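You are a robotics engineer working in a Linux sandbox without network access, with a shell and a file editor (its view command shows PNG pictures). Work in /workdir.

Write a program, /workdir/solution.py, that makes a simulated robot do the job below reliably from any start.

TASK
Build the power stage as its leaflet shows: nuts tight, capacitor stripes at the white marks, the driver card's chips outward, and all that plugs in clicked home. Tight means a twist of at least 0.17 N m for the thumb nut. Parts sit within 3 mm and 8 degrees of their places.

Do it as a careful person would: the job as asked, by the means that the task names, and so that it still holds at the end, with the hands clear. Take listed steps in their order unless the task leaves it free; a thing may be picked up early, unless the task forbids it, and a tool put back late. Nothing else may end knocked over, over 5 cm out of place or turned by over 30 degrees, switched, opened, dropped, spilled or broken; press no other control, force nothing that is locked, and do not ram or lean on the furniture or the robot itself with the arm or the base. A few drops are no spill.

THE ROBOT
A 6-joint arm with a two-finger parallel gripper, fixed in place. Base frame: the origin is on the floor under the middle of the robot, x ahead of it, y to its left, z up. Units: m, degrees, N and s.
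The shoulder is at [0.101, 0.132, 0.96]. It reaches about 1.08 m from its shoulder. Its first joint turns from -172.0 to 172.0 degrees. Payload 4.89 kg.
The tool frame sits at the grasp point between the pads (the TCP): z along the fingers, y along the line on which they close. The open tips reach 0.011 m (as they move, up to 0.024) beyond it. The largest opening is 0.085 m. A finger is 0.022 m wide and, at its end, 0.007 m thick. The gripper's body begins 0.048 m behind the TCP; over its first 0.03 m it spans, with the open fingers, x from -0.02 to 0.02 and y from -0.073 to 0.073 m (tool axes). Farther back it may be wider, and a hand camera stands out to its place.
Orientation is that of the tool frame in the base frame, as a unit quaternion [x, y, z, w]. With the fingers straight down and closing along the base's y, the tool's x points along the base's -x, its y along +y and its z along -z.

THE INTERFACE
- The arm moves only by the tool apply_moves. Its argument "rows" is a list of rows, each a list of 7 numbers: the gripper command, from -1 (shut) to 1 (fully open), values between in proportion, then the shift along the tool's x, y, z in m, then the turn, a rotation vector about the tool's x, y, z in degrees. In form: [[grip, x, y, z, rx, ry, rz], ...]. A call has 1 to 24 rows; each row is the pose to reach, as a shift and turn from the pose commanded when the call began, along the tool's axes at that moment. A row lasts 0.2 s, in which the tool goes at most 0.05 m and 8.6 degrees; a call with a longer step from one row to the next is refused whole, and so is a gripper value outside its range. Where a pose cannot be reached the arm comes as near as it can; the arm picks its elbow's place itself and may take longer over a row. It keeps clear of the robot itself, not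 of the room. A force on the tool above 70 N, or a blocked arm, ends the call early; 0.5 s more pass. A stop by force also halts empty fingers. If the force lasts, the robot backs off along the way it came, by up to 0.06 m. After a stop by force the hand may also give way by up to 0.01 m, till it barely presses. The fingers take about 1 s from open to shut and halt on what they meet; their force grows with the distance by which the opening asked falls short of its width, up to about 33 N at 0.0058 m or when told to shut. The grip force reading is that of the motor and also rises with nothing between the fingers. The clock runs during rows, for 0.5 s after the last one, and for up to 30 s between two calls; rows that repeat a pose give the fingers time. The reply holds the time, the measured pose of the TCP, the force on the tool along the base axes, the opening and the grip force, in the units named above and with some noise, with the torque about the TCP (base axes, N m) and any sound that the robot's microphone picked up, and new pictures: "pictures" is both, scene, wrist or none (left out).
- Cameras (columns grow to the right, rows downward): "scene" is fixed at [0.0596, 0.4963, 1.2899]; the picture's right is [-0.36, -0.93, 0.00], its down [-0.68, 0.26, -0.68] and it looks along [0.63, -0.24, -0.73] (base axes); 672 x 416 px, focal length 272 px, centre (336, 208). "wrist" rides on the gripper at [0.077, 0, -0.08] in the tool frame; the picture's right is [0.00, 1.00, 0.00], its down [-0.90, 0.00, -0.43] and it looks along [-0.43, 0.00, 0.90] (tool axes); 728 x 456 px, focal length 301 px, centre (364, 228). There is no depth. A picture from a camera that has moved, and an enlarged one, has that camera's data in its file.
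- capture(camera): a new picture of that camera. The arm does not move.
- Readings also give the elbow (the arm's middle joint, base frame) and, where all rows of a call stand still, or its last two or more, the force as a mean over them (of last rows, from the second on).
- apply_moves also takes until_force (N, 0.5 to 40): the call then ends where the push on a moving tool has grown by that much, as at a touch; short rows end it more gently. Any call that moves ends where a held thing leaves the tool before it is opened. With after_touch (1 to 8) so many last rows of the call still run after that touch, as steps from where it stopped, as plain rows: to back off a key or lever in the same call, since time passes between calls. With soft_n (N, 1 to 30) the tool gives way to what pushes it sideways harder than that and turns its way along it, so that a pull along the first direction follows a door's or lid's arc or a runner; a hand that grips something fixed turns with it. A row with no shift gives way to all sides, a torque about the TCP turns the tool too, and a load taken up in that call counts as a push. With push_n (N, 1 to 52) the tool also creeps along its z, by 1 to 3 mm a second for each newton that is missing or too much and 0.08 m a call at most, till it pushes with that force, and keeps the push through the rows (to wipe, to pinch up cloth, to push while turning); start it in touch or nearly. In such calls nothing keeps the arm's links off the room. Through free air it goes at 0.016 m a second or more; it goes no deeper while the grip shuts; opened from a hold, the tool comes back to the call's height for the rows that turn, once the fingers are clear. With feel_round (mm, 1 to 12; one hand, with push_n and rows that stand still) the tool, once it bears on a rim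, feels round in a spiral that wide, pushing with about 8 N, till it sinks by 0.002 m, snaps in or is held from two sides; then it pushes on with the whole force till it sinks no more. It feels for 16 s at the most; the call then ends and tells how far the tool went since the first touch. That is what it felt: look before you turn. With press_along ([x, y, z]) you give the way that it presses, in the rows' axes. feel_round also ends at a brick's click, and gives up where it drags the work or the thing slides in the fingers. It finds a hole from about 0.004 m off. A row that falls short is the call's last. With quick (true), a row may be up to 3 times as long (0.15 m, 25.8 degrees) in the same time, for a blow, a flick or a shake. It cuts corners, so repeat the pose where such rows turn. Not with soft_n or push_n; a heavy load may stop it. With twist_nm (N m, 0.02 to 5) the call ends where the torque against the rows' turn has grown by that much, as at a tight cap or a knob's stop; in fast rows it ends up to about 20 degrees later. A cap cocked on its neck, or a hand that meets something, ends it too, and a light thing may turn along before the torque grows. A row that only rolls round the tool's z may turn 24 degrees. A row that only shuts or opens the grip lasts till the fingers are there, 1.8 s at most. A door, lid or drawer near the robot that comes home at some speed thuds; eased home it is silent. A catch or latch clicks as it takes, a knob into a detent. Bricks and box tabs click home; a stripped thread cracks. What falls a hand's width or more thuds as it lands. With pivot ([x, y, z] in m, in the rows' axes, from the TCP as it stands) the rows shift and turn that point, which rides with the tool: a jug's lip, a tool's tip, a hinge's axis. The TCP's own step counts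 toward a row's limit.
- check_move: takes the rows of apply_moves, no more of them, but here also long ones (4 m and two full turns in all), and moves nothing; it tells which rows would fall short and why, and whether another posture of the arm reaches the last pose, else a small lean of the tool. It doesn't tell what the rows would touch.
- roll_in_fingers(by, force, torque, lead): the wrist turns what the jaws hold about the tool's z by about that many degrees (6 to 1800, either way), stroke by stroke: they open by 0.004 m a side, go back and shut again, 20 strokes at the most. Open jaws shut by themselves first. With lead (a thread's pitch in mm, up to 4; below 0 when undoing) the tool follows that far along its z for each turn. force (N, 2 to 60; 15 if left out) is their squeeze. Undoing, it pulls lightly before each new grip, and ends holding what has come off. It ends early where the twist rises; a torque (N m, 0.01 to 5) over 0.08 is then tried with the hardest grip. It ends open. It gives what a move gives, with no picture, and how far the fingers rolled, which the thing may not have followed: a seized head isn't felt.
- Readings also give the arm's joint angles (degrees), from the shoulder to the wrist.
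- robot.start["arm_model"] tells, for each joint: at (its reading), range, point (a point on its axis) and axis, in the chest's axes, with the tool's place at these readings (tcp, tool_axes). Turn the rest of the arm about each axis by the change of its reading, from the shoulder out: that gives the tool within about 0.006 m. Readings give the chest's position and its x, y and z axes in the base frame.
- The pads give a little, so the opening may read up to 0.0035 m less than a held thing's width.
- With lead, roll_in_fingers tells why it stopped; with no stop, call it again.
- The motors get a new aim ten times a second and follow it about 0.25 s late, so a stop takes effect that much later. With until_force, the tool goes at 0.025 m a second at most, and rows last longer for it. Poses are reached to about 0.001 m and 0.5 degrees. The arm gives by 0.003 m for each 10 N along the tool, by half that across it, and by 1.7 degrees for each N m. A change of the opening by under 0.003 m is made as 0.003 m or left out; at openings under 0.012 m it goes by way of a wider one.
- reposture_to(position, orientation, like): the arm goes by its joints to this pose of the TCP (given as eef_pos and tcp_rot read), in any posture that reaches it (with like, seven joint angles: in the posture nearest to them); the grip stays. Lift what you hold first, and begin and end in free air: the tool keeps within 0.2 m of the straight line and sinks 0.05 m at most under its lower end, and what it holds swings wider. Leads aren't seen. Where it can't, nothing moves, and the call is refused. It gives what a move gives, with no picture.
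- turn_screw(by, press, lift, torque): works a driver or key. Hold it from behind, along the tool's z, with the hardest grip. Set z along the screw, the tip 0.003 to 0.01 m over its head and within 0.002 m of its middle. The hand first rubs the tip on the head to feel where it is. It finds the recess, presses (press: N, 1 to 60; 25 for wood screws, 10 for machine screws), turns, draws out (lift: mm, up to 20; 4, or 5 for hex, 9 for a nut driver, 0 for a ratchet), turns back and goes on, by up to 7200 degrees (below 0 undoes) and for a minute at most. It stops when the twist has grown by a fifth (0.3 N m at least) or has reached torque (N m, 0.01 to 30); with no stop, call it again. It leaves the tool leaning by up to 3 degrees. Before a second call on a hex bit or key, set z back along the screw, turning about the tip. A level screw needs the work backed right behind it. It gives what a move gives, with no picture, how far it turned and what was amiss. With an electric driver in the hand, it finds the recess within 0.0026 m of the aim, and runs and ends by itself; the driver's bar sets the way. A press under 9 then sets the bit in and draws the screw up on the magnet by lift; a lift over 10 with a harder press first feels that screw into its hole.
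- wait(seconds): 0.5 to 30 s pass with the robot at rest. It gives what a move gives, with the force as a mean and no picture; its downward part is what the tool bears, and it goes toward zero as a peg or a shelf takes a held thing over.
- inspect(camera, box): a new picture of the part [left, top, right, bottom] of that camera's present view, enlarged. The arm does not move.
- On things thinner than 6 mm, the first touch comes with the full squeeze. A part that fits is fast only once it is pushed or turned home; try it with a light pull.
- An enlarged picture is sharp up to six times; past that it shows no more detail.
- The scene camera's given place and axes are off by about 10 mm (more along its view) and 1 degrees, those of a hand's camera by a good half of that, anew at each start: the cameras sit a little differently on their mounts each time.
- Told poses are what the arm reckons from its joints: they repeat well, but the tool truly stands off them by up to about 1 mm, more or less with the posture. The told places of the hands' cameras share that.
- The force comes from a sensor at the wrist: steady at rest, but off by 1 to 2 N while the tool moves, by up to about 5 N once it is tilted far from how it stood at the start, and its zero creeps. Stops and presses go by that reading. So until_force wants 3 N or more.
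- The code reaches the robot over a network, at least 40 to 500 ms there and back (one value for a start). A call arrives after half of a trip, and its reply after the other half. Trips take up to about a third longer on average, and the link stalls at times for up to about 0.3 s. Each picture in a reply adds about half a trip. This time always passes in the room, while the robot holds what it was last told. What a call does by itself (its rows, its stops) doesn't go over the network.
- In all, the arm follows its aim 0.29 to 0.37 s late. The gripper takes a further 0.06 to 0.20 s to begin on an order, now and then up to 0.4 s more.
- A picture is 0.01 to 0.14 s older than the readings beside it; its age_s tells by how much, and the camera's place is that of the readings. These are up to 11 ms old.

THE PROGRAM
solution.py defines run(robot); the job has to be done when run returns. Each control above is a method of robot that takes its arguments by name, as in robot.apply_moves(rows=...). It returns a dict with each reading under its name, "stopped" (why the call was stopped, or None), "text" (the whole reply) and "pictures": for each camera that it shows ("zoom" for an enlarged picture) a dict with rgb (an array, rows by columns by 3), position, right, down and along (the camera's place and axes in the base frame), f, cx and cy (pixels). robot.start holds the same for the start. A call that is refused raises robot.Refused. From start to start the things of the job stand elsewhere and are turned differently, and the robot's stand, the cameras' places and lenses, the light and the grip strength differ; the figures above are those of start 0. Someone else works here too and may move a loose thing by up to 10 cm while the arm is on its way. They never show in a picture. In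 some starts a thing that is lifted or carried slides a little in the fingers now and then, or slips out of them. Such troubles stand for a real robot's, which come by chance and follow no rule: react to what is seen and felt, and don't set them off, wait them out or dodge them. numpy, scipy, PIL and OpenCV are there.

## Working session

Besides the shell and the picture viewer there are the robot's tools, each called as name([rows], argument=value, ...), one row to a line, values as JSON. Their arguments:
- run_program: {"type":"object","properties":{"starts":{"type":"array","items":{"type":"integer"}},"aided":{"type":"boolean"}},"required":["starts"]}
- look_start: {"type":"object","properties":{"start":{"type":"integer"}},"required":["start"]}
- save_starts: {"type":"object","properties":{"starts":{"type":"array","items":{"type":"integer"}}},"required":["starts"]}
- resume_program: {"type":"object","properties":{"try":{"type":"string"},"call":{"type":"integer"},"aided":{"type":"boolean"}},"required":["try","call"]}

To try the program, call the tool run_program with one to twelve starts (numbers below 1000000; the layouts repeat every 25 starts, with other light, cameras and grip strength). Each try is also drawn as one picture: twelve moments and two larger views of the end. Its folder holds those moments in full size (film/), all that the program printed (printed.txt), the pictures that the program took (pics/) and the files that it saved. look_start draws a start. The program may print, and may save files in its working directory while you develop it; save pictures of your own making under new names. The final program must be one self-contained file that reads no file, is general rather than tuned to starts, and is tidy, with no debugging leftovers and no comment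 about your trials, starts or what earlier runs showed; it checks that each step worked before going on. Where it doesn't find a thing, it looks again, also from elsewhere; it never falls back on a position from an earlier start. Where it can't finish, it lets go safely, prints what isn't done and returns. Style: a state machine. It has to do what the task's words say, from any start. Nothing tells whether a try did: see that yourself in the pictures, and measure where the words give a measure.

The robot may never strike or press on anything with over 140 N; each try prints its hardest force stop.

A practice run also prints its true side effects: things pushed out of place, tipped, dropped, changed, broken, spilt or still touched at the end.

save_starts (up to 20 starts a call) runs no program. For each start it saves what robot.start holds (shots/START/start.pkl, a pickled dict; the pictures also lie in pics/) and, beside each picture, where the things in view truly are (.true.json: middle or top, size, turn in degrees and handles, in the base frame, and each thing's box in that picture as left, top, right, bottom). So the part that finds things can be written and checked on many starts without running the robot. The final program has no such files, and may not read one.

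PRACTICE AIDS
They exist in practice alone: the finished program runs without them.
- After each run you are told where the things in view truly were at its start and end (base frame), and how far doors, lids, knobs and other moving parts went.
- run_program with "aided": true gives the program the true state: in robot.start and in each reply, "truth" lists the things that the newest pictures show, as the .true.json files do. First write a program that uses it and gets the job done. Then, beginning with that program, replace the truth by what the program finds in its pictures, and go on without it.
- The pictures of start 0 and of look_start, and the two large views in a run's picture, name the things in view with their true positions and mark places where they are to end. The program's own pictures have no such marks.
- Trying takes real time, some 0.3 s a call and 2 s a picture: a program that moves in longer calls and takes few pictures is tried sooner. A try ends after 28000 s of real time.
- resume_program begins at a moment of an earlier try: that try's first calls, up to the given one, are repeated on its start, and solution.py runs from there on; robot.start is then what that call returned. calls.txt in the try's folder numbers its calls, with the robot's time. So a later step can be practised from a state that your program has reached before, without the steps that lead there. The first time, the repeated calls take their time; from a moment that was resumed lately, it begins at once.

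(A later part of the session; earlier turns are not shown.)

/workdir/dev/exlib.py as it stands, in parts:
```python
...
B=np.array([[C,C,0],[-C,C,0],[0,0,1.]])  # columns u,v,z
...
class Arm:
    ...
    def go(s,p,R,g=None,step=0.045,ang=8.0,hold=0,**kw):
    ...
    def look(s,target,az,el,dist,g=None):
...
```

View /workdir/pics/leaf.png

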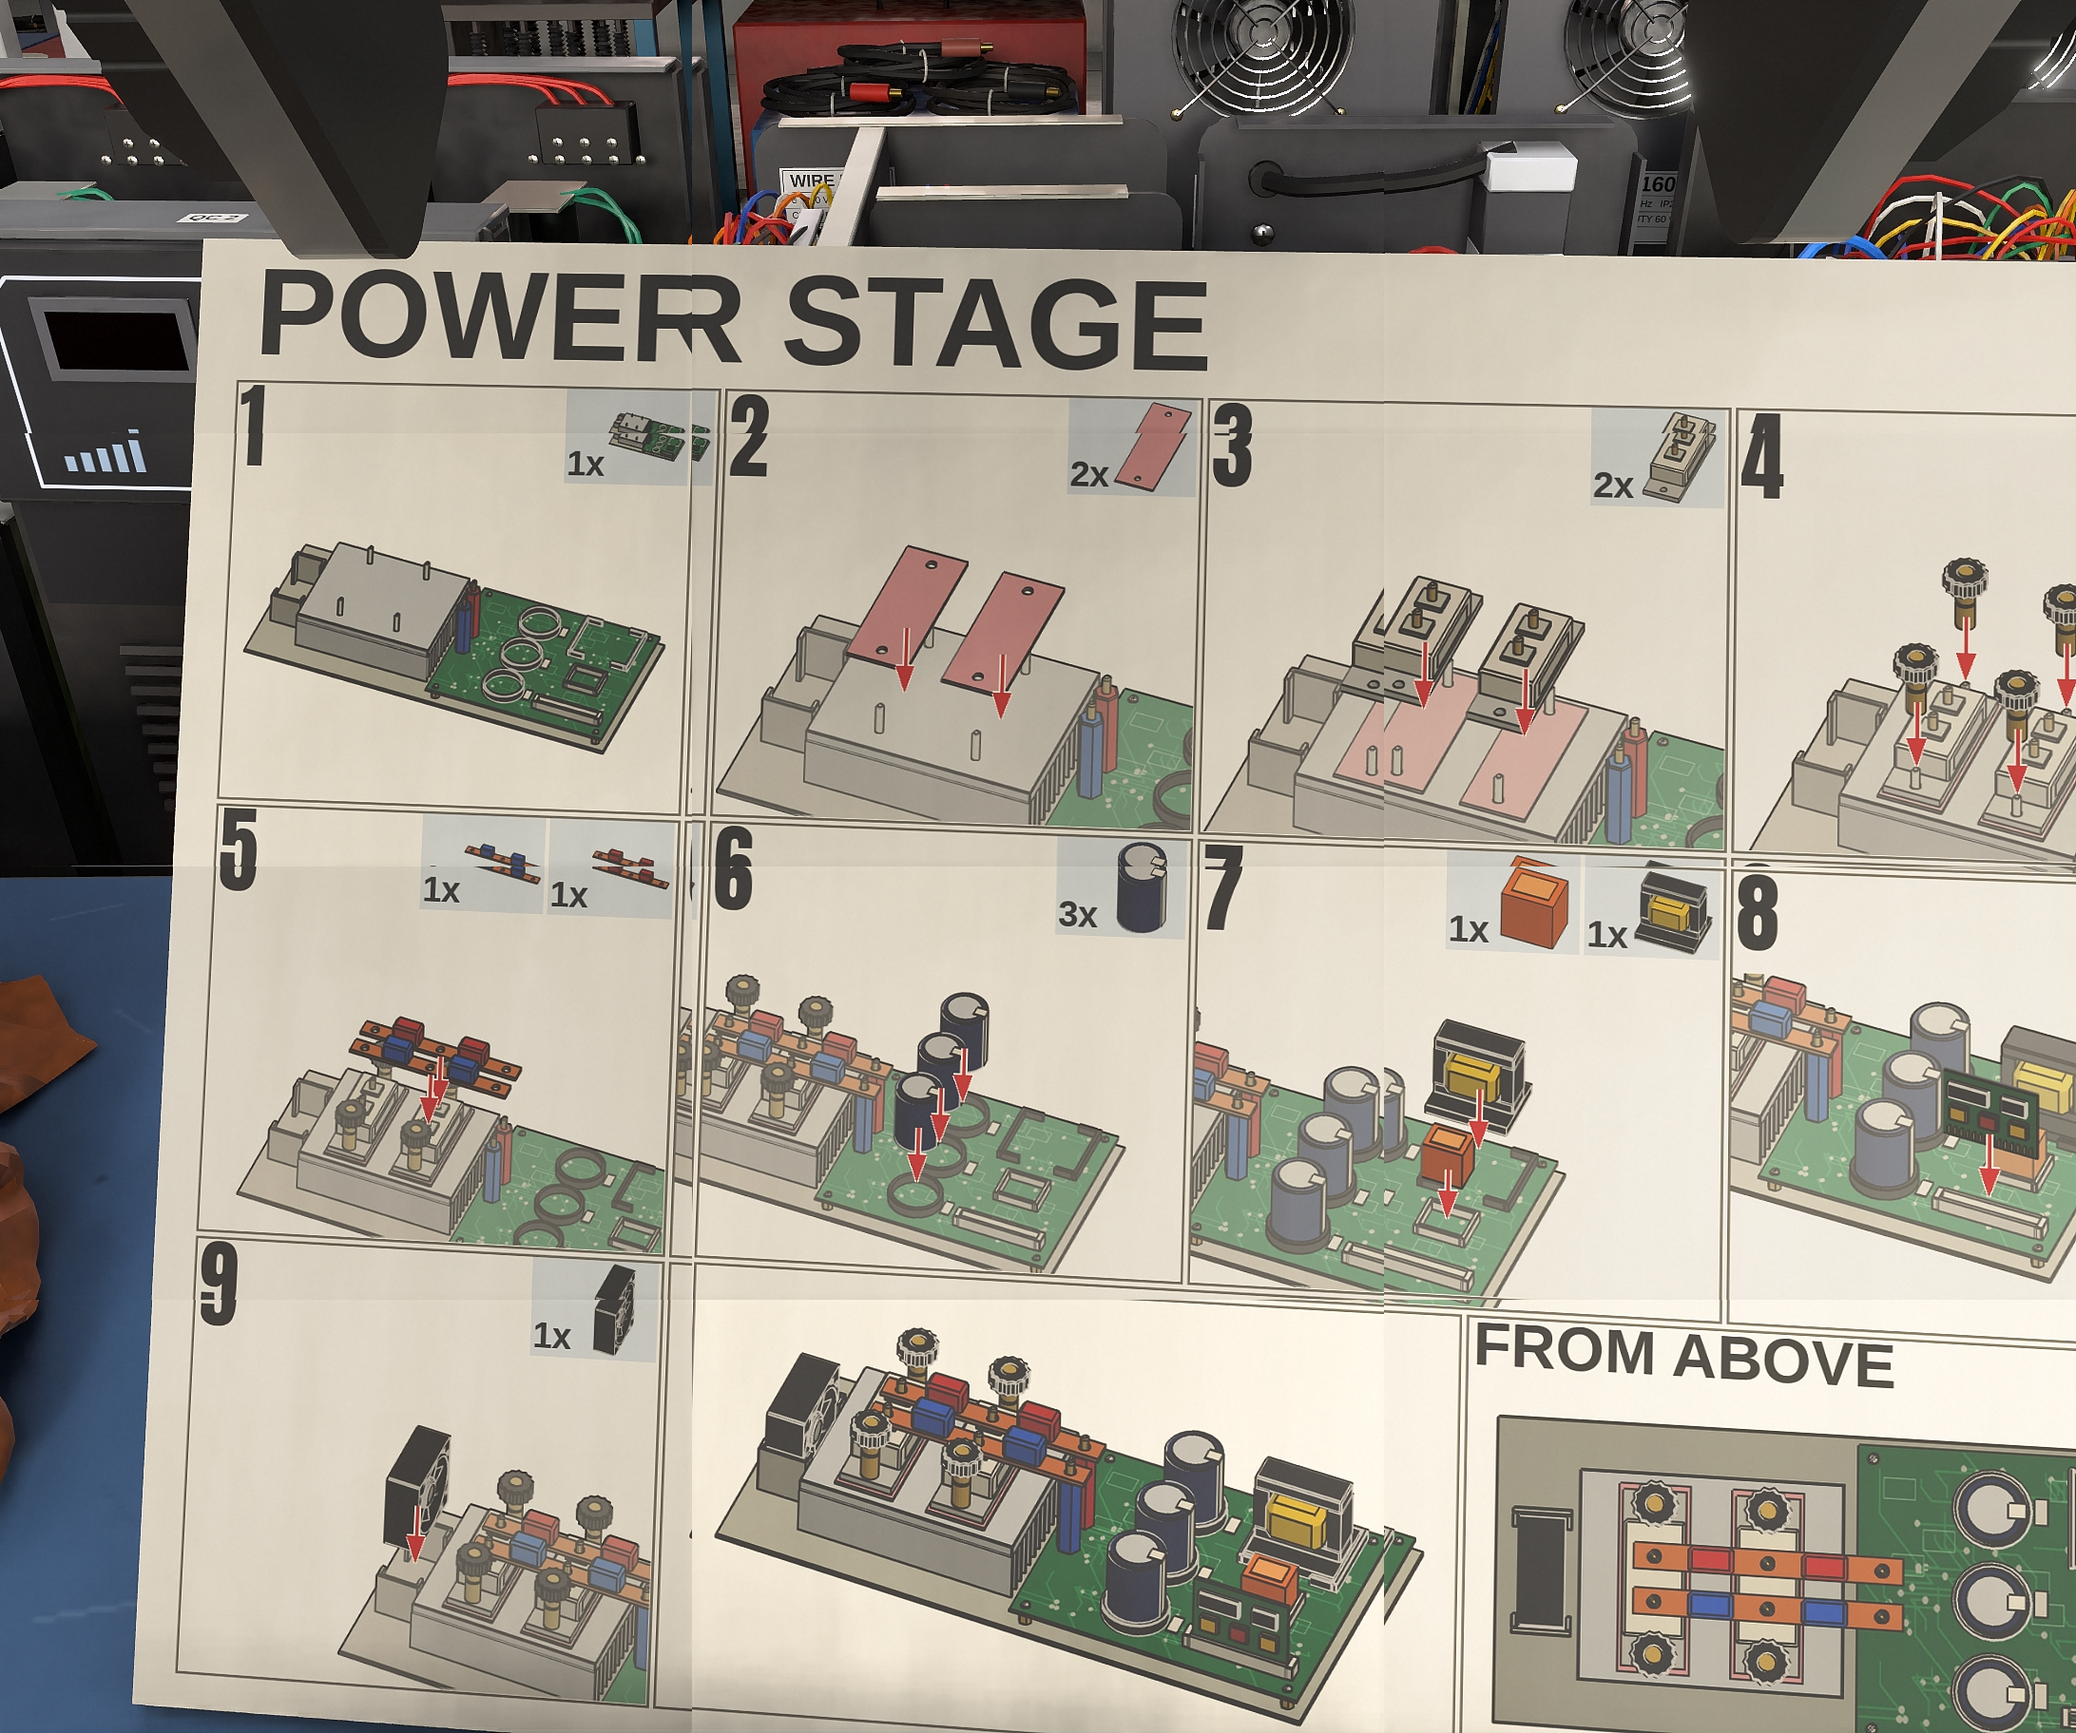

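View /workdir/pics/fix.png

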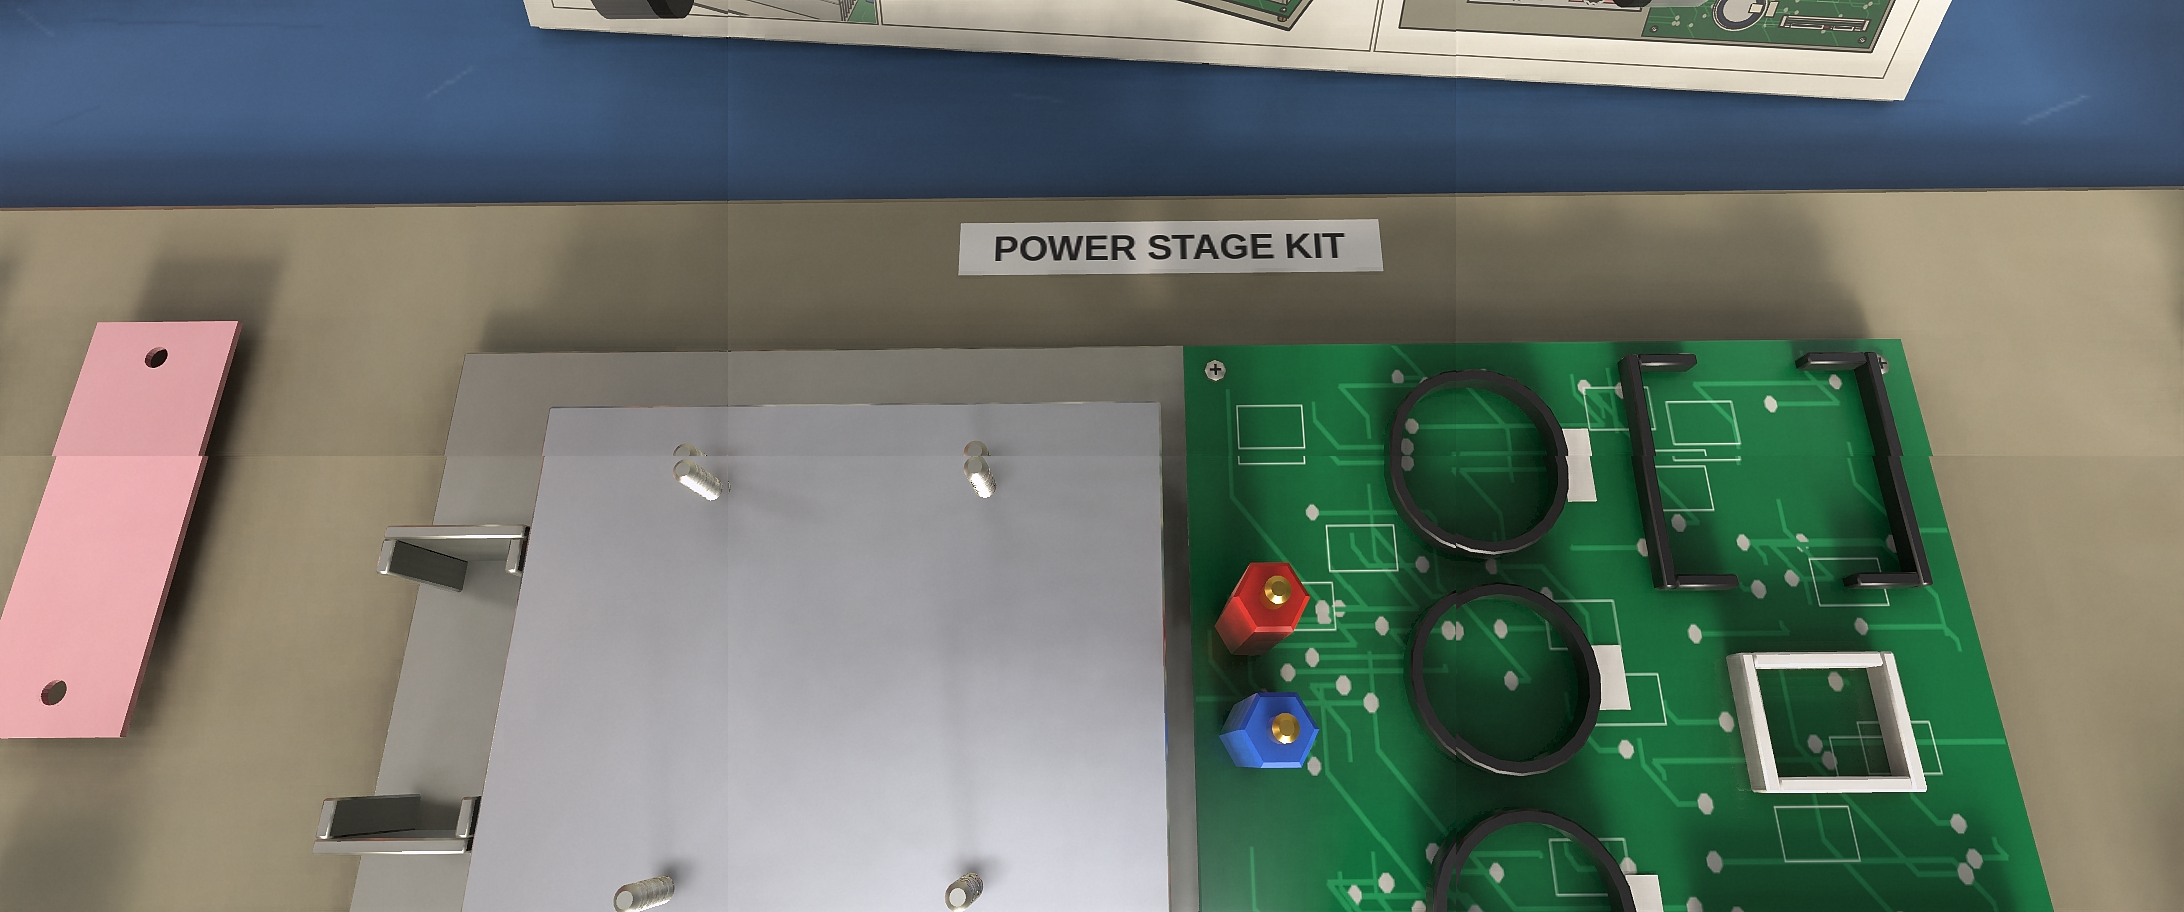

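```bash
cd /workdir; cat >> dev/exlib.py <<'EOF'
SHOTS=[]
def shot(a,zoom=1,tag='',at=(364,200)):
    if zoom==1: r=a.r.capture(camera='wrist'); p=r['pictures']['wrist']
    else:
        w,h=728/zoom,456/zoom
        r=a.r.inspect(camera='wrist',box=[round(at[0]-w/2),round(at[1]-h/2),round(at[0]+w/2),round(at[1]+h/2)]); p=r['pictures']['zoom']
    p=dict(p); p['tag']=tag; p['eef']=a.last['eef_pos']; p['rot']=a.last['tcp_rot']; p['cmd']=(a.p,a.R); p['truth']=r.get('truth'); p['q']=a.last['joint angles']
    SHOTS.append(p); return p
def dump(): pickle.dump(SHOTS,open('shots.pkl','wb'))
EOF
cat > dev/e1.py <<'EOF'
def run(robot):
    a=Arm(robot)
    o=B.T@np.array([0.507,0.691,0.75])
    c=o+[0.271,-0.04,0.03]
    a.go(a.p+[0,0,0.03],a.R)
    a.look(o+[0.30,0.27,0.19],0,62,0.36)
    shot(a,5,'leaf',(260,60)); shot(a,5,'leaf',(260,140));
    for az,el,d in [(0,5,.33),(0,25,.33),(60,25,.33),(-60,25,.33),(120,20,.33),(-120,20,.33),(-60,45,.3),(0,50,.3),(60,45,.3)]:
        a.look(c,az,el,d); print(a.last['eef_pos'],a.p,a.last['joint angles'])
        p=shot(a,2,'chassis',(364,228))
    print(p['truth'])
    pcb=o+[0.36,-0.04,0.02]; hs=o+[0.2,-0.04,0.04]
    for t,n in((pcb,'pcb'),(hs,'hs')):
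      for az,el,d in [(0,0,.24),(0,65,.25),(60,60,.25) if n=='hs' else (-70,60,.25)]:
        a.look(t,az,el,d); shot(a,2.5,n,(364,228))
    for n,t in (('mod',[-.032,-.202,.019]),('fan',[-.158,.022,.03]),('nut',[.131,-.203,.01]),('bar',[.385,-.19,.016]),('cap',[.586,-.185,.025]),('tra',[.535,-.086,.028]),('rel',[.651,-.235,.011]),('card',[.58,.022,.026]),('pla',[-.037,0,.009])):
      for az,el in [(0,0),(0,65),(-60,60) if t[0]>0.2 else (60,60)]:
        a.go(a.p+[0,0,0.04],a.R)
        a.look(o+t,az,el,.25); shot(a,{'nut':6,'rel':6,'cap':5,'bar':3,'pla':3}.get(n,4),n,(364,228))
    dump()
EOF
cat dev/exlib.py dev/e1.py > solution.py
```

```text
(no output)
```

run_program(starts=[1], aided=true)

```text
start 1: the program ran to its end; ended at 141 s after 116 calls; force stops 1, the hardest at 70 N; side effects: none; picture: runs/005_start1/film.png
truly, at the start (base frame, m): pink insulator plate middle [0.507, 0.691, 0.759], turned -45.0 degrees; white switching module middle [0.342, 0.571, 0.769], turned -145.0 degrees; pink insulator plate middle [0.454, 0.744, 0.759], turned -45.0 degrees; white switching module middle [0.267, 0.658, 0.769], turned 145.0 degrees; small square fan middle [0.411, 0.818, 0.78], turned -89.0 degrees; thumb nut middle [0.404, 0.496, 0.76], turned -102.0 degrees; thumb nut middle [0.456, 0.455, 0.76], turned -106.0 degrees; thumb nut middle [0.479, 0.385, 0.756], turned -133.0 degrees; thumb nut middle [0.568, 0.405, 0.76], turned 10.0 degrees; red bus bar middle [0.663, 0.302, 0.766], turned -45.0 degrees; blue bus bar middle [0.631, 0.27, 0.766], turned -45.0 degrees; striped capacitor middle [0.698, 0.164, 0.767], turned 119.0 degrees; striped capacitor middle [0.791, 0.146, 0.775], turned -10.0 degrees; striped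 capacitor middle [0.871, 0.107, 0.768], turned 174.0 degrees; main transformer middle [0.825, 0.252, 0.778], turned -33.0 degrees; orange start relay middle [0.801, 0.064, 0.761], turned -65.0 degrees
truly, at the end (base frame, m): pink insulator plate middle [0.507, 0.691, 0.759], turned -45.0 degrees; white switching module middle [0.342, 0.571, 0.769], turned -145.0 degrees; pink insulator plate middle [0.454, 0.744, 0.759], turned -45.0 degrees; white switching module middle [0.267, 0.658, 0.769], turned 145.0 degrees; small square fan middle [0.411, 0.818, 0.78], turned -89.0 degrees; thumb nut middle [0.404, 0.496, 0.76], turned -102.0 degrees; thumb nut middle [0.456, 0.455, 0.76], turned -106.0 degrees; thumb nut middle [0.479, 0.385, 0.756], turned -133.0 degrees; thumb nut middle [0.568, 0.405, 0.76], turned 10.0 degrees; red bus bar middle [0.663, 0.302, 0.766], turned -45.0 degrees; blue bus bar middle [0.631, 0.27, 0.766], turned -45.0 degrees; striped capacitor middle [0.698, 0.164, 0.767], turned 113.0 degrees; green driver card middle [0.932, 0.296, 0.776], turned -45.0 degrees; power chassis middle [0.67, 0.472, 0.793], turned -45.0 degrees; long kitting board middle [0.645, 0.447, 0.751], turned -45.0 degrees
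1, 0.107, 0.768], 'size': [0.035, 0.035, 0.05], 'yaw': 174.0, 'tilt': 90, 'foot_top_z': [0.744, 0.791]}, {'name': 'main transformer', 'centre': [0.825, 0.252, 0.778], 'size': [0.056, 0.046, 0.056], 'yaw': -33.0, 'tilt': 0, 'foot_top_z': [0.75, 0.806]}, {'name': 'orange start relay', 'centre': [0.801, 0.064, 0.761], 'size': [0.028, 0.022, 0.03], 'yaw': -65.0, 'tilt': 90, 'foot_top_z': [0.75, 0.772]}]
tcp uvz [0.22989235 0.84226803 0.90467579]
tcp uvz [0.22989235 0.69084989 0.86300307]
tcp uvz [0.33111215 0.77027293 0.87278224]
tcp uvz [0.06989235 0.84226803 0.92467579]
tcp uvz [0.06989235 0.69084989 0.88300307]
tcp uvz [-0.02339232  0.75325599  0.89278224]
tcp uvz [-0.16210765  0.68026803  0.91367579]
tcp uvz [-0.16210765  0.52884989  0.86200307]
tcp uvz [-0.25539232  0.59125599  0.87178224]
tcp uvz [-0.28810765  0.90426803  0.92467579]
tcp uvz [-0.28810765  0.75284989  0.87300307]
tcp uvz [-0.38139232  0.81525599  0.88278224]
tcp uvz [8.92352262e-04 6.79268026e-01 9.04675790e-01]
tcp uvz [0.00089235 0.52784989 0.85300307]
tcp uvz [-0.09239232  0.59025599  0.86278224]
tcp uvz [0.25489235 0.69226803 0.91067579]
STOP t: 75.5
eef_pos: [0.6615, 0.2294, 0.7794]
tcp_rot: [0.138, 0.892, 0.4, -0.158]
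contact_force: [3.1, 4.2, 7.7]
wrist_torque: [-0.52, -0.18, 0.12]
grip_width: 0.084
gripper_force: 0.0
joint angles: [-7.9, 42.6, 0.0, 97.6, 116.8, 43.4, -0.5]
elbow: [0.3461, -0.033, 1.273]
joints allow a turn about the tool's z of: [170.0, -170.0]
chest position: [-0.0002, -0.0001, 0.9602]
chest axes: [[1.0, 0.0, 0.0001], [0.0, 1.0, 0.0], [-0.0001, 0.0, 1.0]]
stops so far: 1, the hardest at 70 N
stopped in row 9: the force on the tool passed its limit at 70 N (the readings are from after the stop); the commanded pose is now the measured one
tcp uvz [0.25489235 0.54084989 0.85900307]
tcp uvz [0.34817702 0.60325599 0.86878224]
tcp uvz [0.45589235 0.69726803 0.91967579]
tcp uvz [0.45589235 0.54584989 0.86800307]
tcp uvz [0.54917702 0.60825599 0.87778224]
tcp uvz [0.40489235 0.79626803 0.92267579]
tcp uvz [0.40489235 0.64484989 0.87100307]
tcp uvz [0.49817702 0.70725599 0.88078224]
tcp uvz [0.52089235 0.64726803 0.90567579]
tcp uvz [0.52089235 0.49584989 0.85400307]
tcp uvz [0.61417702 0.55825599 0.86378224]
tcp uvz [0.44989235 0.90426803 0.92067579]
tcp uvz [0.44989235 0.75284989 0.86900307]
tcp uvz [0.54317702 0.81525599 0.87878224]
tcp uvz [-0.16710765  0.88226803  0.90367579]
tcp uvz [-0.16710765  0.73084989  0.85200307]
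tcp uvz [-0.26039232  0.79325599  0.86178224]
```

```bash
cd /workdir; d=$(ls -d runs/* | tail -1); ls $d; grep -v '^tcp' $d/printed.txt | cut -c1-3000
cat > dev/mont.py <<'EOF'
import sys,pickle,numpy as np,cv2
from PIL import Image
def mont(ims,cols,out,scale=1.0):
    h=max(i.shape[0] for i in ims); w=max(i.shape[1] for i in ims)
    ims=[np.pad(i,((0,h-i.shape[0]),(0,w-i.shape[1]),(0,0))) for i in ims]
    while len(ims)%cols: ims.append(ims[0]*0)
    m=np.vstack([np.hstack(ims[i:i+cols]) for i in range(0,len(ims),cols)])
    if scale!=1: m=cv2.resize(m,None,fx=scale,fy=scale,interpolation=cv2.INTER_AREA)
    Image.fromarray(m).save(out)
if __name__=='__main__':
    S=pickle.load(open(sys.argv[1],'rb')); idx=eval(sys.argv[2])
    mont([np.ascontiguousarray(S[i]['rgb'][::-1,::-1]) for i in idx],int(sys.argv[3]),'pics/m.png',float(sys.argv[4]) if len(sys.argv)>4 else 1)
EOF
python3 dev/mont.py $d/shots.pkl "[0,1,11,12,13,14,15,16]" 2 0.9
```

```text
calls.txt
film
film.png
pics
printed.txt
shots.pkl
solution.py
[0.6847, 0.4832, 1.0105] [0.68125837 0.48200649 1.00688471] [29.4, 65.0, 0.0, 5.6, 53.9, 94.7, -15.0]
[0.6289, 0.4277, 0.9984] [0.62572913 0.42647725 0.99848218] [25.8, 29.3, 0.0, 74.5, 106.2, 89.2, -19.1]
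[0.6122, 0.4886, 0.9996] [0.60939981 0.48741911 0.99848218] [30.7, 32.7, 0.0, 69.1, 104.5, 89.0, 45.8]
[0.6901, 0.4112, 0.9998] [0.68667099 0.41014793 0.99848218] [22.6, 34.9, 0.0, 65.5, 103.2, 89.3, -82.3]
[0.6619, 0.5143, 1.0066] [0.65900291 0.51340661 1.00314959] [28.9, 39.5, 0.0, 57.6, 101.1, 84.0, 104.0]
[0.6952, 0.4814, 1.0072] [0.71265849 0.45975103 1.00314959] [27.1, 38.5, 0.0, 60.3, 106.8, 88.8, 175.6]
[0.6968, 0.4789, 1.0064] [0.69953616 0.36213445 0.94251428] [26.8, 38.6, 0.0, 60.0, 106.3, 88.4, 175.3]
[0.6974, 0.4766, 1.0054] [0.58086884 0.38161696 0.93206479] [26.4, 38.5, 0.0, 60.5, 106.5, 87.7, 175.5]
[0.6981, 0.4742, 1.0051] [0.56138633 0.50028429 0.94251428] [26.1, 38.1, 0.0, 61.2, 107.3, 87.3, 175.2]
[{'name': 'pink insulator plate', 'centre': [0.507, 0.691, 0.759], 'size': [0.038, 0.1, 0.002], 'yaw': -45.0, 'tilt': 0, 'foot_top_z': [0.758, 0.76]}, {'name': 'white switching module', 'centre': [0.342, 0.571, 0.769], 'size': [0.034, 0.094, 0.038], 'yaw': -145.0, 'tilt': 0, 'foot_top_z': [0.75, 0.788]}, {'name': 'pink insulator plate', 'centre': [0.454, 0.744, 0.759], 'size': [0.038, 0.1, 0.002], 'yaw': -45.0, 'tilt': 0, 'foot_top_z': [0.758, 0.76]}, {'name': 'white switching module', 'centre': [0.267, 0.658, 0.769], 'size': [0.034, 0.094, 0.038], 'yaw': 145.0, 'tilt': 0, 'foot_top_z': [0.75, 0.788]}, {'name': 'small square fan', 'centre': [0.411, 0.818, 0.78], 'size': [0.025, 0.06, 0.06], 'yaw': -89.0, 'tilt': 0, 'foot_top_z': [0.75, 0.81]}, {'name': 'thumb nut', 'centre': [0.404, 0.496, 0.76], 'size': [0.025, 0.025, 0.041], 'yaw': -102.0, 'tilt': 77, 'foot_top_z': [0.74, 0.779]}, {'name': 'thumb nut', 'centre': [0.456, 0.455, 0.76], 'size': [0.025, 0.025, 0.041], 'yaw': -106.0, 'tilt': 77, 'foot_top_z': [0.74, 0.779]}, {'name': 'thumb nut', 'centre': [0.479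, 0.385, 0.756], 'size': [0.025, 0.025, 0.041], 'yaw': -133.0, 'tilt': 102, 'foot_top_z': [0.74, 0.773]}, {'name': 'thumb nut', 'centre': [0.568, 0.405, 0.76], 'size': [0.025, 0.025, 0.041], 'yaw': 10.0, 'tilt': 76, 'foot_top_z': [0.739, 0.781]}, {'name': 'red bus bar', 'centre': [0.663, 0.302, 0.766], 'size': [0.142, 0.014, 0.02], 'yaw': -45.0, 'tilt': 0, 'foot_top_z': [0.756, 0.776]}, {'name': 'blue bus bar', 'centre': [0.631, 0.27, 0.766], 'size': [0.142, 0.014, 0.02], 'yaw': -45.0, 'tilt': 0, 'foot_top_z': [0.756, 0.776]}, {'name': 'striped capacitor', 'centre': [0.698, 0.164, 0.767], 'size': [0.035, 0.035, 0.05], 'yaw': 119.0, 'tilt': 89, 'foot_top_z': [0.745, 0.789]}, {'name': 'striped capacitor', 'centre': [0.791, 0.146, 0.775], 'size': [0.035, 0.035, 0.05], 'yaw': -10.0, 'tilt': 0, 'foot_top_z': [0.75, 0.8]}, {'name': 'striped capacitor', 'centre': [0.871, 0.107, 0.768], 'size': [0.035, 0.035, 0.05], 'yaw': 174.0, 'tilt': 90, 'foot_top_z': [0.744, 0.791]}, {'name': 'main transformer', 'centre': [0.825, 0.252, 0.778], 'size': [0.056, 0.046, 0.056], 'yaw': -33.0, 'tilt': 0, 'foot_top_z': [0.75, 0.806]}, {'name': 'orange start relay', 'centre': [0.801, 0.064, 0.761], 'size': [0.028, 0.022, 0.03], 'yaw': -65.0, 'tilt': 90, 'foot_top_z': [0.75, 0.772]}]
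STOP t: 75.5
eef_pos: [0.6615, 0.2294, 0.7794]
contact_force: [3.1, 4.2, 7.7]
wrist_torque: [-0.52, -0.18, 0.12]
grip_width: 0.084
gripper_force: 0.0
joint angles: [-7.9, 42.6, 0.0, 97.6, 116.8, 43.4, -0.5]
elbow: [0.3461, -0.033, 1.273]
joints allow a turn about the tool's z of: [170.0, -170.0]
chest position: [-0.0002, -0.0001, 0.9602]
chest axes: [[1.0, 0.0, 0.0001], [0.0, 1.0, 0.0], [-0.0001, 0.0, 1.0]]
stops so far: 1, the hardest at 70 N
stopped in row 9: the force on the tool passed its limit at 70 N (the readings are from after the stop); the commanded pose is now the measured one
```

View /workdir/pics/m.png

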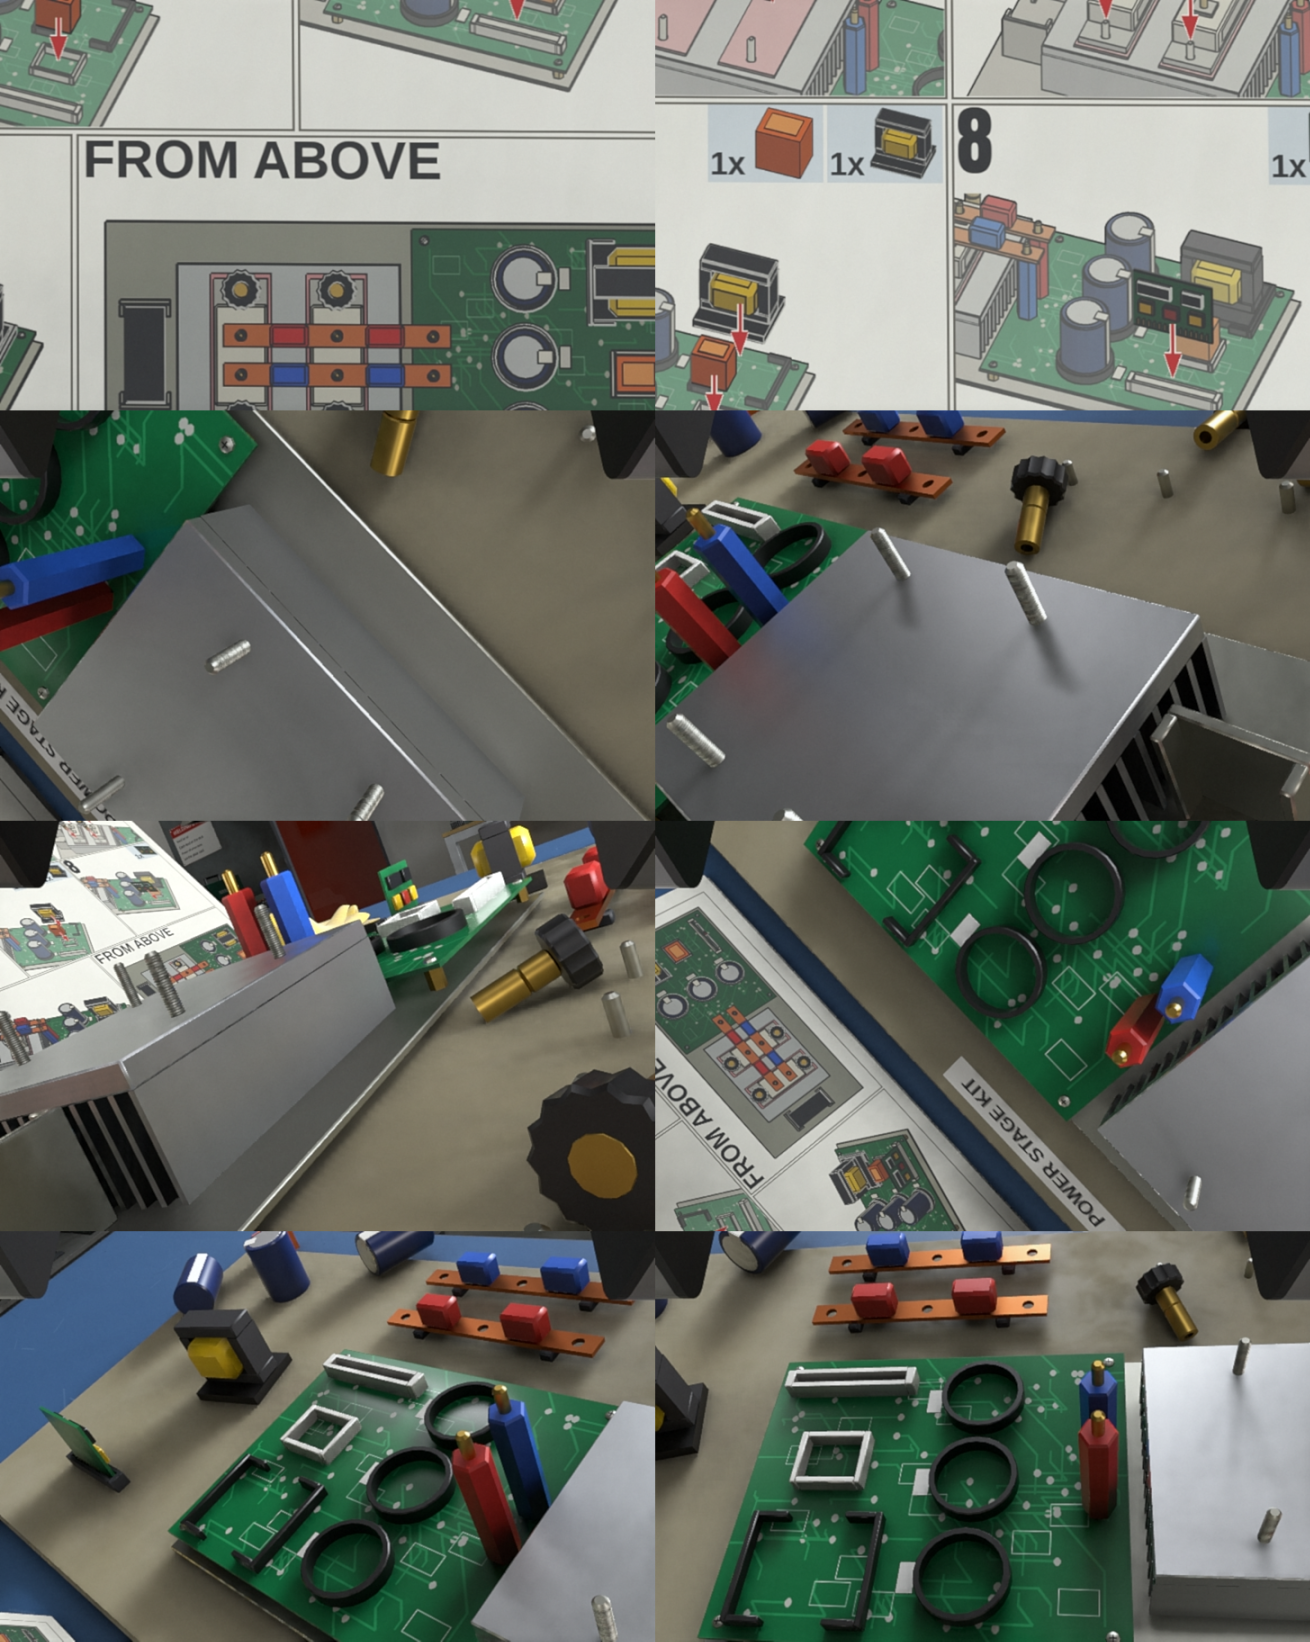

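```bash
cd /workdir; python3 - <<'EOF'
import pickle,numpy as np
from scipy.spatial.transform import Rotation as Rot
S=pickle.load(open('runs/005_start1/shots.pkl','rb'))
for i,s in enumerate(S):
    if i in (0,2,3,4,5,6,17,20,23,24,26,27,29,30,31,35,36,38,40,43):
        print(i,s['tag'],np.round((s['eef']-s['cmd'][0])*1000,1),np.round(Rot.from_matrix(s['cmd'][1].T@Rot.from_quat(s['rot']).as_matrix()).as_rotvec(degrees=True),2),s['q'], s['f'],s['cx'],s['cy'])
print([t for t in S[10]['truth'] if 'chassis' in t['name'] or 'card' in t['name'] or 'board' in t['name']])
seen={}
for s in S:
    for t in s['truth']: seen[t['name']]=t
for k in seen:
    if k.split()[-1] in('chassis','card','board'): print(seen[k])
print(list(seen))
for s in (1,2,9):
    print(pickle.load(open(f'shots/{s}/start.pkl','rb'))['arm_model'])
EOF
python3 dev/mont.py runs/005_start1/shots.pkl "range(26,44)" 3 0.75
```

```text
0 leaf [ 0.2 -0.5 -0.4] [-0.12  0.31  0.  ] [24.4, 36.7, 0.0, 63.8, 135.0, 77.9, -16.9] 1490.5 879.5 1060.7
2 chassis [3.4 1.2 3.6] [ 0.21 -3.18 -0.05] [29.4, 65.0, 0.0, 5.6, 53.9, 94.7, -15.0] 601.4 364.0 228.0
3 chassis [ 3.2  1.2 -0.1] [-0.01 -2.81  0.08] [25.8, 29.3, 0.0, 74.5, 106.2, 89.2, -19.1] 601.4 364.0 228.0
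4 chassis [2.8 1.2 1.1] [-2.57 -1.5   0.05] [30.7, 32.7, 0.0, 69.1, 104.5, 89.0, 45.8] 601.4 364.0 228.0
5 chassis [3.4 1.1 1.3] [ 2.6  -1.58  0.06] [22.6, 34.9, 0.0, 65.5, 103.2, 89.3, -82.3] 601.4 364.0 228.0
6 chassis [2.9 0.9 3.5] [-2.43  1.35 -0.34] [28.9, 39.5, 0.0, 57.6, 101.1, 84.0, 104.0] 601.4 364.0 228.0
17 mod [458.8  15.9 146.4] [-66.63 -22.48  90.38] [23.7, 60.7, 0.0, 24.3, 112.2, 60.7, 92.5] 1202.9 364.0 228.0
20 fan [ 392.6 -266.2  196.4] [-56.2  -29.96  97.63] [24.7, 63.8, 0.0, 5.4, 95.0, 73.6, 92.4] 1202.9 364.0 228.0
23 nut [ 209.3 -177.3  -33.5] [-65.4  -20.07  11.85] [-0.6, 49.3, 0.0, 67.5, 72.6, 43.7, -36.7] 1794.4 364.0 228.0
24 nut [161.7 -35.5  -8.7] [-16.82 -19.66  64.04] [6.7, 45.2, 0.0, 135.8, 237.5, 53.2, 45.8] 1794.4 364.0 228.0
26 bar [0. 0. 0.] [0. 0. 0.] [-7.9, 42.6, 0.0, 97.6, 116.8, 43.4, -0.5] 902.1 364.0 228.0
27 bar [-1.1  1.5  1.5] [-0.15  0.26  0.09] [-5.7, 19.0, 0.0, 137.7, 184.0, 60.5, -43.4] 902.1 364.0 228.0
29 cap [-0.5  0.8  0.2] [-0.27  0.22  0.07] [7.5, 60.3, 0.0, 29.1, 68.5, 105.1, -34.5] 1490.5 364.0 228.0
30 cap [-0.5  1.1  1.4] [0.19 0.37 0.4 ] [-18.9, 27.5, 0.0, 115.9, 163.3, 55.5, -57.2] 1490.5 364.0 228.0
31 cap [-0.7  0.8  0.4] [-0.24 -0.02  0.09] [-16.1, 49.4, 0.0, 59.3, 88.9, 61.1, -126.2] 1490.5 364.0 228.0
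35 rel [ 17.7 -25.9 -47.1] [-0.29 -7.56 -7.94] [-1.4, 56.7, 0.0, 45.3, 88.8, 102.3, -52.7] 1794.4 364.0 228.0
36 rel [ 33.6 -30.  -66.9] [-7.46 -7.37 -3.12] [-30.6, 43.1, 0.0, 103.1, 150.6, 43.0, -79.6] 1794.4 364.0 228.0
38 card [ -39.  -127.8  -31.7] [ -1.84 -24.02 -26.88] [3.0, 76.4, 0.0, 1.8, 71.4, 86.5, -67.9] 1202.9 364.0 228.0
40 card [-30.4 -98.2 -73.2] [  8.24 -27.22  -5.08] [-16.0, 86.9, 0.0, 3.8, 53.4, 35.6, -143.6] 1202.9 364.0 228.0
43 pla [ -29.9 -148.9  177.7] [-23.25   5.32  16.86] [60.6, 15.7, 0.0, 104.8, 154.0, 112.3, 78.6] 902.1 364.0 228.0
[]
['pink insulator plate', 'white switching module', 'small square fan', 'thumb nut', 'red bus bar', 'blue bus bar', 'striped capacitor', 'main transformer', 'orange start relay']
{'at': [34.41, 4.65, 0.0, 92.28, 96.95, 90.01, 34.4], 'range': [[-170.0, 170.0], [-95.0, 112.0], [0.0, 0.0], [2.0, 164.0], [-66.0, 273.0], [-170.0, 170.0], [-175.0, 175.0]], 'point': [[0.06, 0.0, 0.0], [-0.018, 0.1139, 0.0], [-0.018, 0.1139, 0.0], [0.0845, 0.0253, 0.4236], [0.4055, 0.2451, 0.3763], [0.3338, 0.3499, 0.3763], [0.4163, 0.4064, 0.2763]], 'axis': [[0.0, 0.0, 1.0], [-0.5651, 0.825, 0.0], [0.0, 0.0, 0.0], [-0.5651, 0.825, 0.0], [0.5651, -0.825, 0.0], [-0.825, -0.5651, -0.0003], [0.0003, 0.0001, -1.0]], 'slides': [False, False, False, False, False, False, False], 'tcp': [0.4163, 0.4065, 0.1343], 'tool_axes': [[-1.0, -0.0001, -0.0003], [-0.0001, 1.0, 0.0001], [0.0003, 0.0001, -1.0]]}
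{'at': [39.46, 0.15, 0.0, 96.92, 97.02, 89.88, 39.56], 'range': [[-170.0, 170.0], [-95.0, 112.0], [0.0, 0.0], [2.0, 164.0], [-66.0, 273.0], [-170.0, 170.0], [-175.0, 175.0]], 'point': [[0.06, 0.0, 0.0], [-0.0277, 0.1065, 0.0], [-0.0277, 0.1065, 0.0], [0.0564, 0.0061, 0.425], [0.3567, 0.2533, 0.3768], [0.276, 0.3514, 0.3768], [0.353, 0.4151, 0.2767]], 'axis': [[0.0, 0.0, 1.0], [-0.6355, 0.7721, 0.0], [0.0, 0.0, 0.0], [-0.6355, 0.7721, 0.0], [0.6355, -0.7721, 0.0], [-0.7721, -0.6355, 0.0007], [-0.0019, 0.0012, -1.0]], 'slides': [False, False, False, False, False, False, False], 'tcp': [0.3528, 0.4152, 0.1347], 'tool_axes': [[-1.0, 0.0018, 0.0019], [0.0018, 1.0, 0.0012], [-0.0019, 0.0012, -1.0]]}
{'at': [-87.01, 7.38, 0.0, 100.39, 107.78, 90.0, -86.99], 'range': [[-170.0, 170.0], [-95.0, 112.0], [0.0, 0.0], [2.0, 164.0], [-66.0, 273.0], [-170.0, 170.0], [-175.0, 175.0]], 'point': [[0.06, 0.0, 0.0], [0.1978, 0.0072, 0.0], [0.1978, 0.0072, 0.0], [0.0698, -0.0542, 0.4215], [0.0893, -0.427, 0.3018], [0.2161, -0.4203, 0.3018], [0.2214, -0.5202, 0.2018]], 'axis': [[0.0, 0.0, 1.0], [0.9986, 0.0522, 0.0], [0.0, 0.0, 0.0], [0.9986, 0.0522, 0.0], [-0.9986, -0.0522, 0.0], [-0.0522, 0.9986, -0.0002], [0.0, -0.0002, -1.0]], 'slides': [False, False, False, False, False, False, False], 'tcp': [0.2214, -0.5202, 0.0598], 'tool_axes': [[-1.0, 0.0003, 0.0], [0.0003, 1.0, -0.0002], [0.0, -0.0002, -1.0]]}
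```

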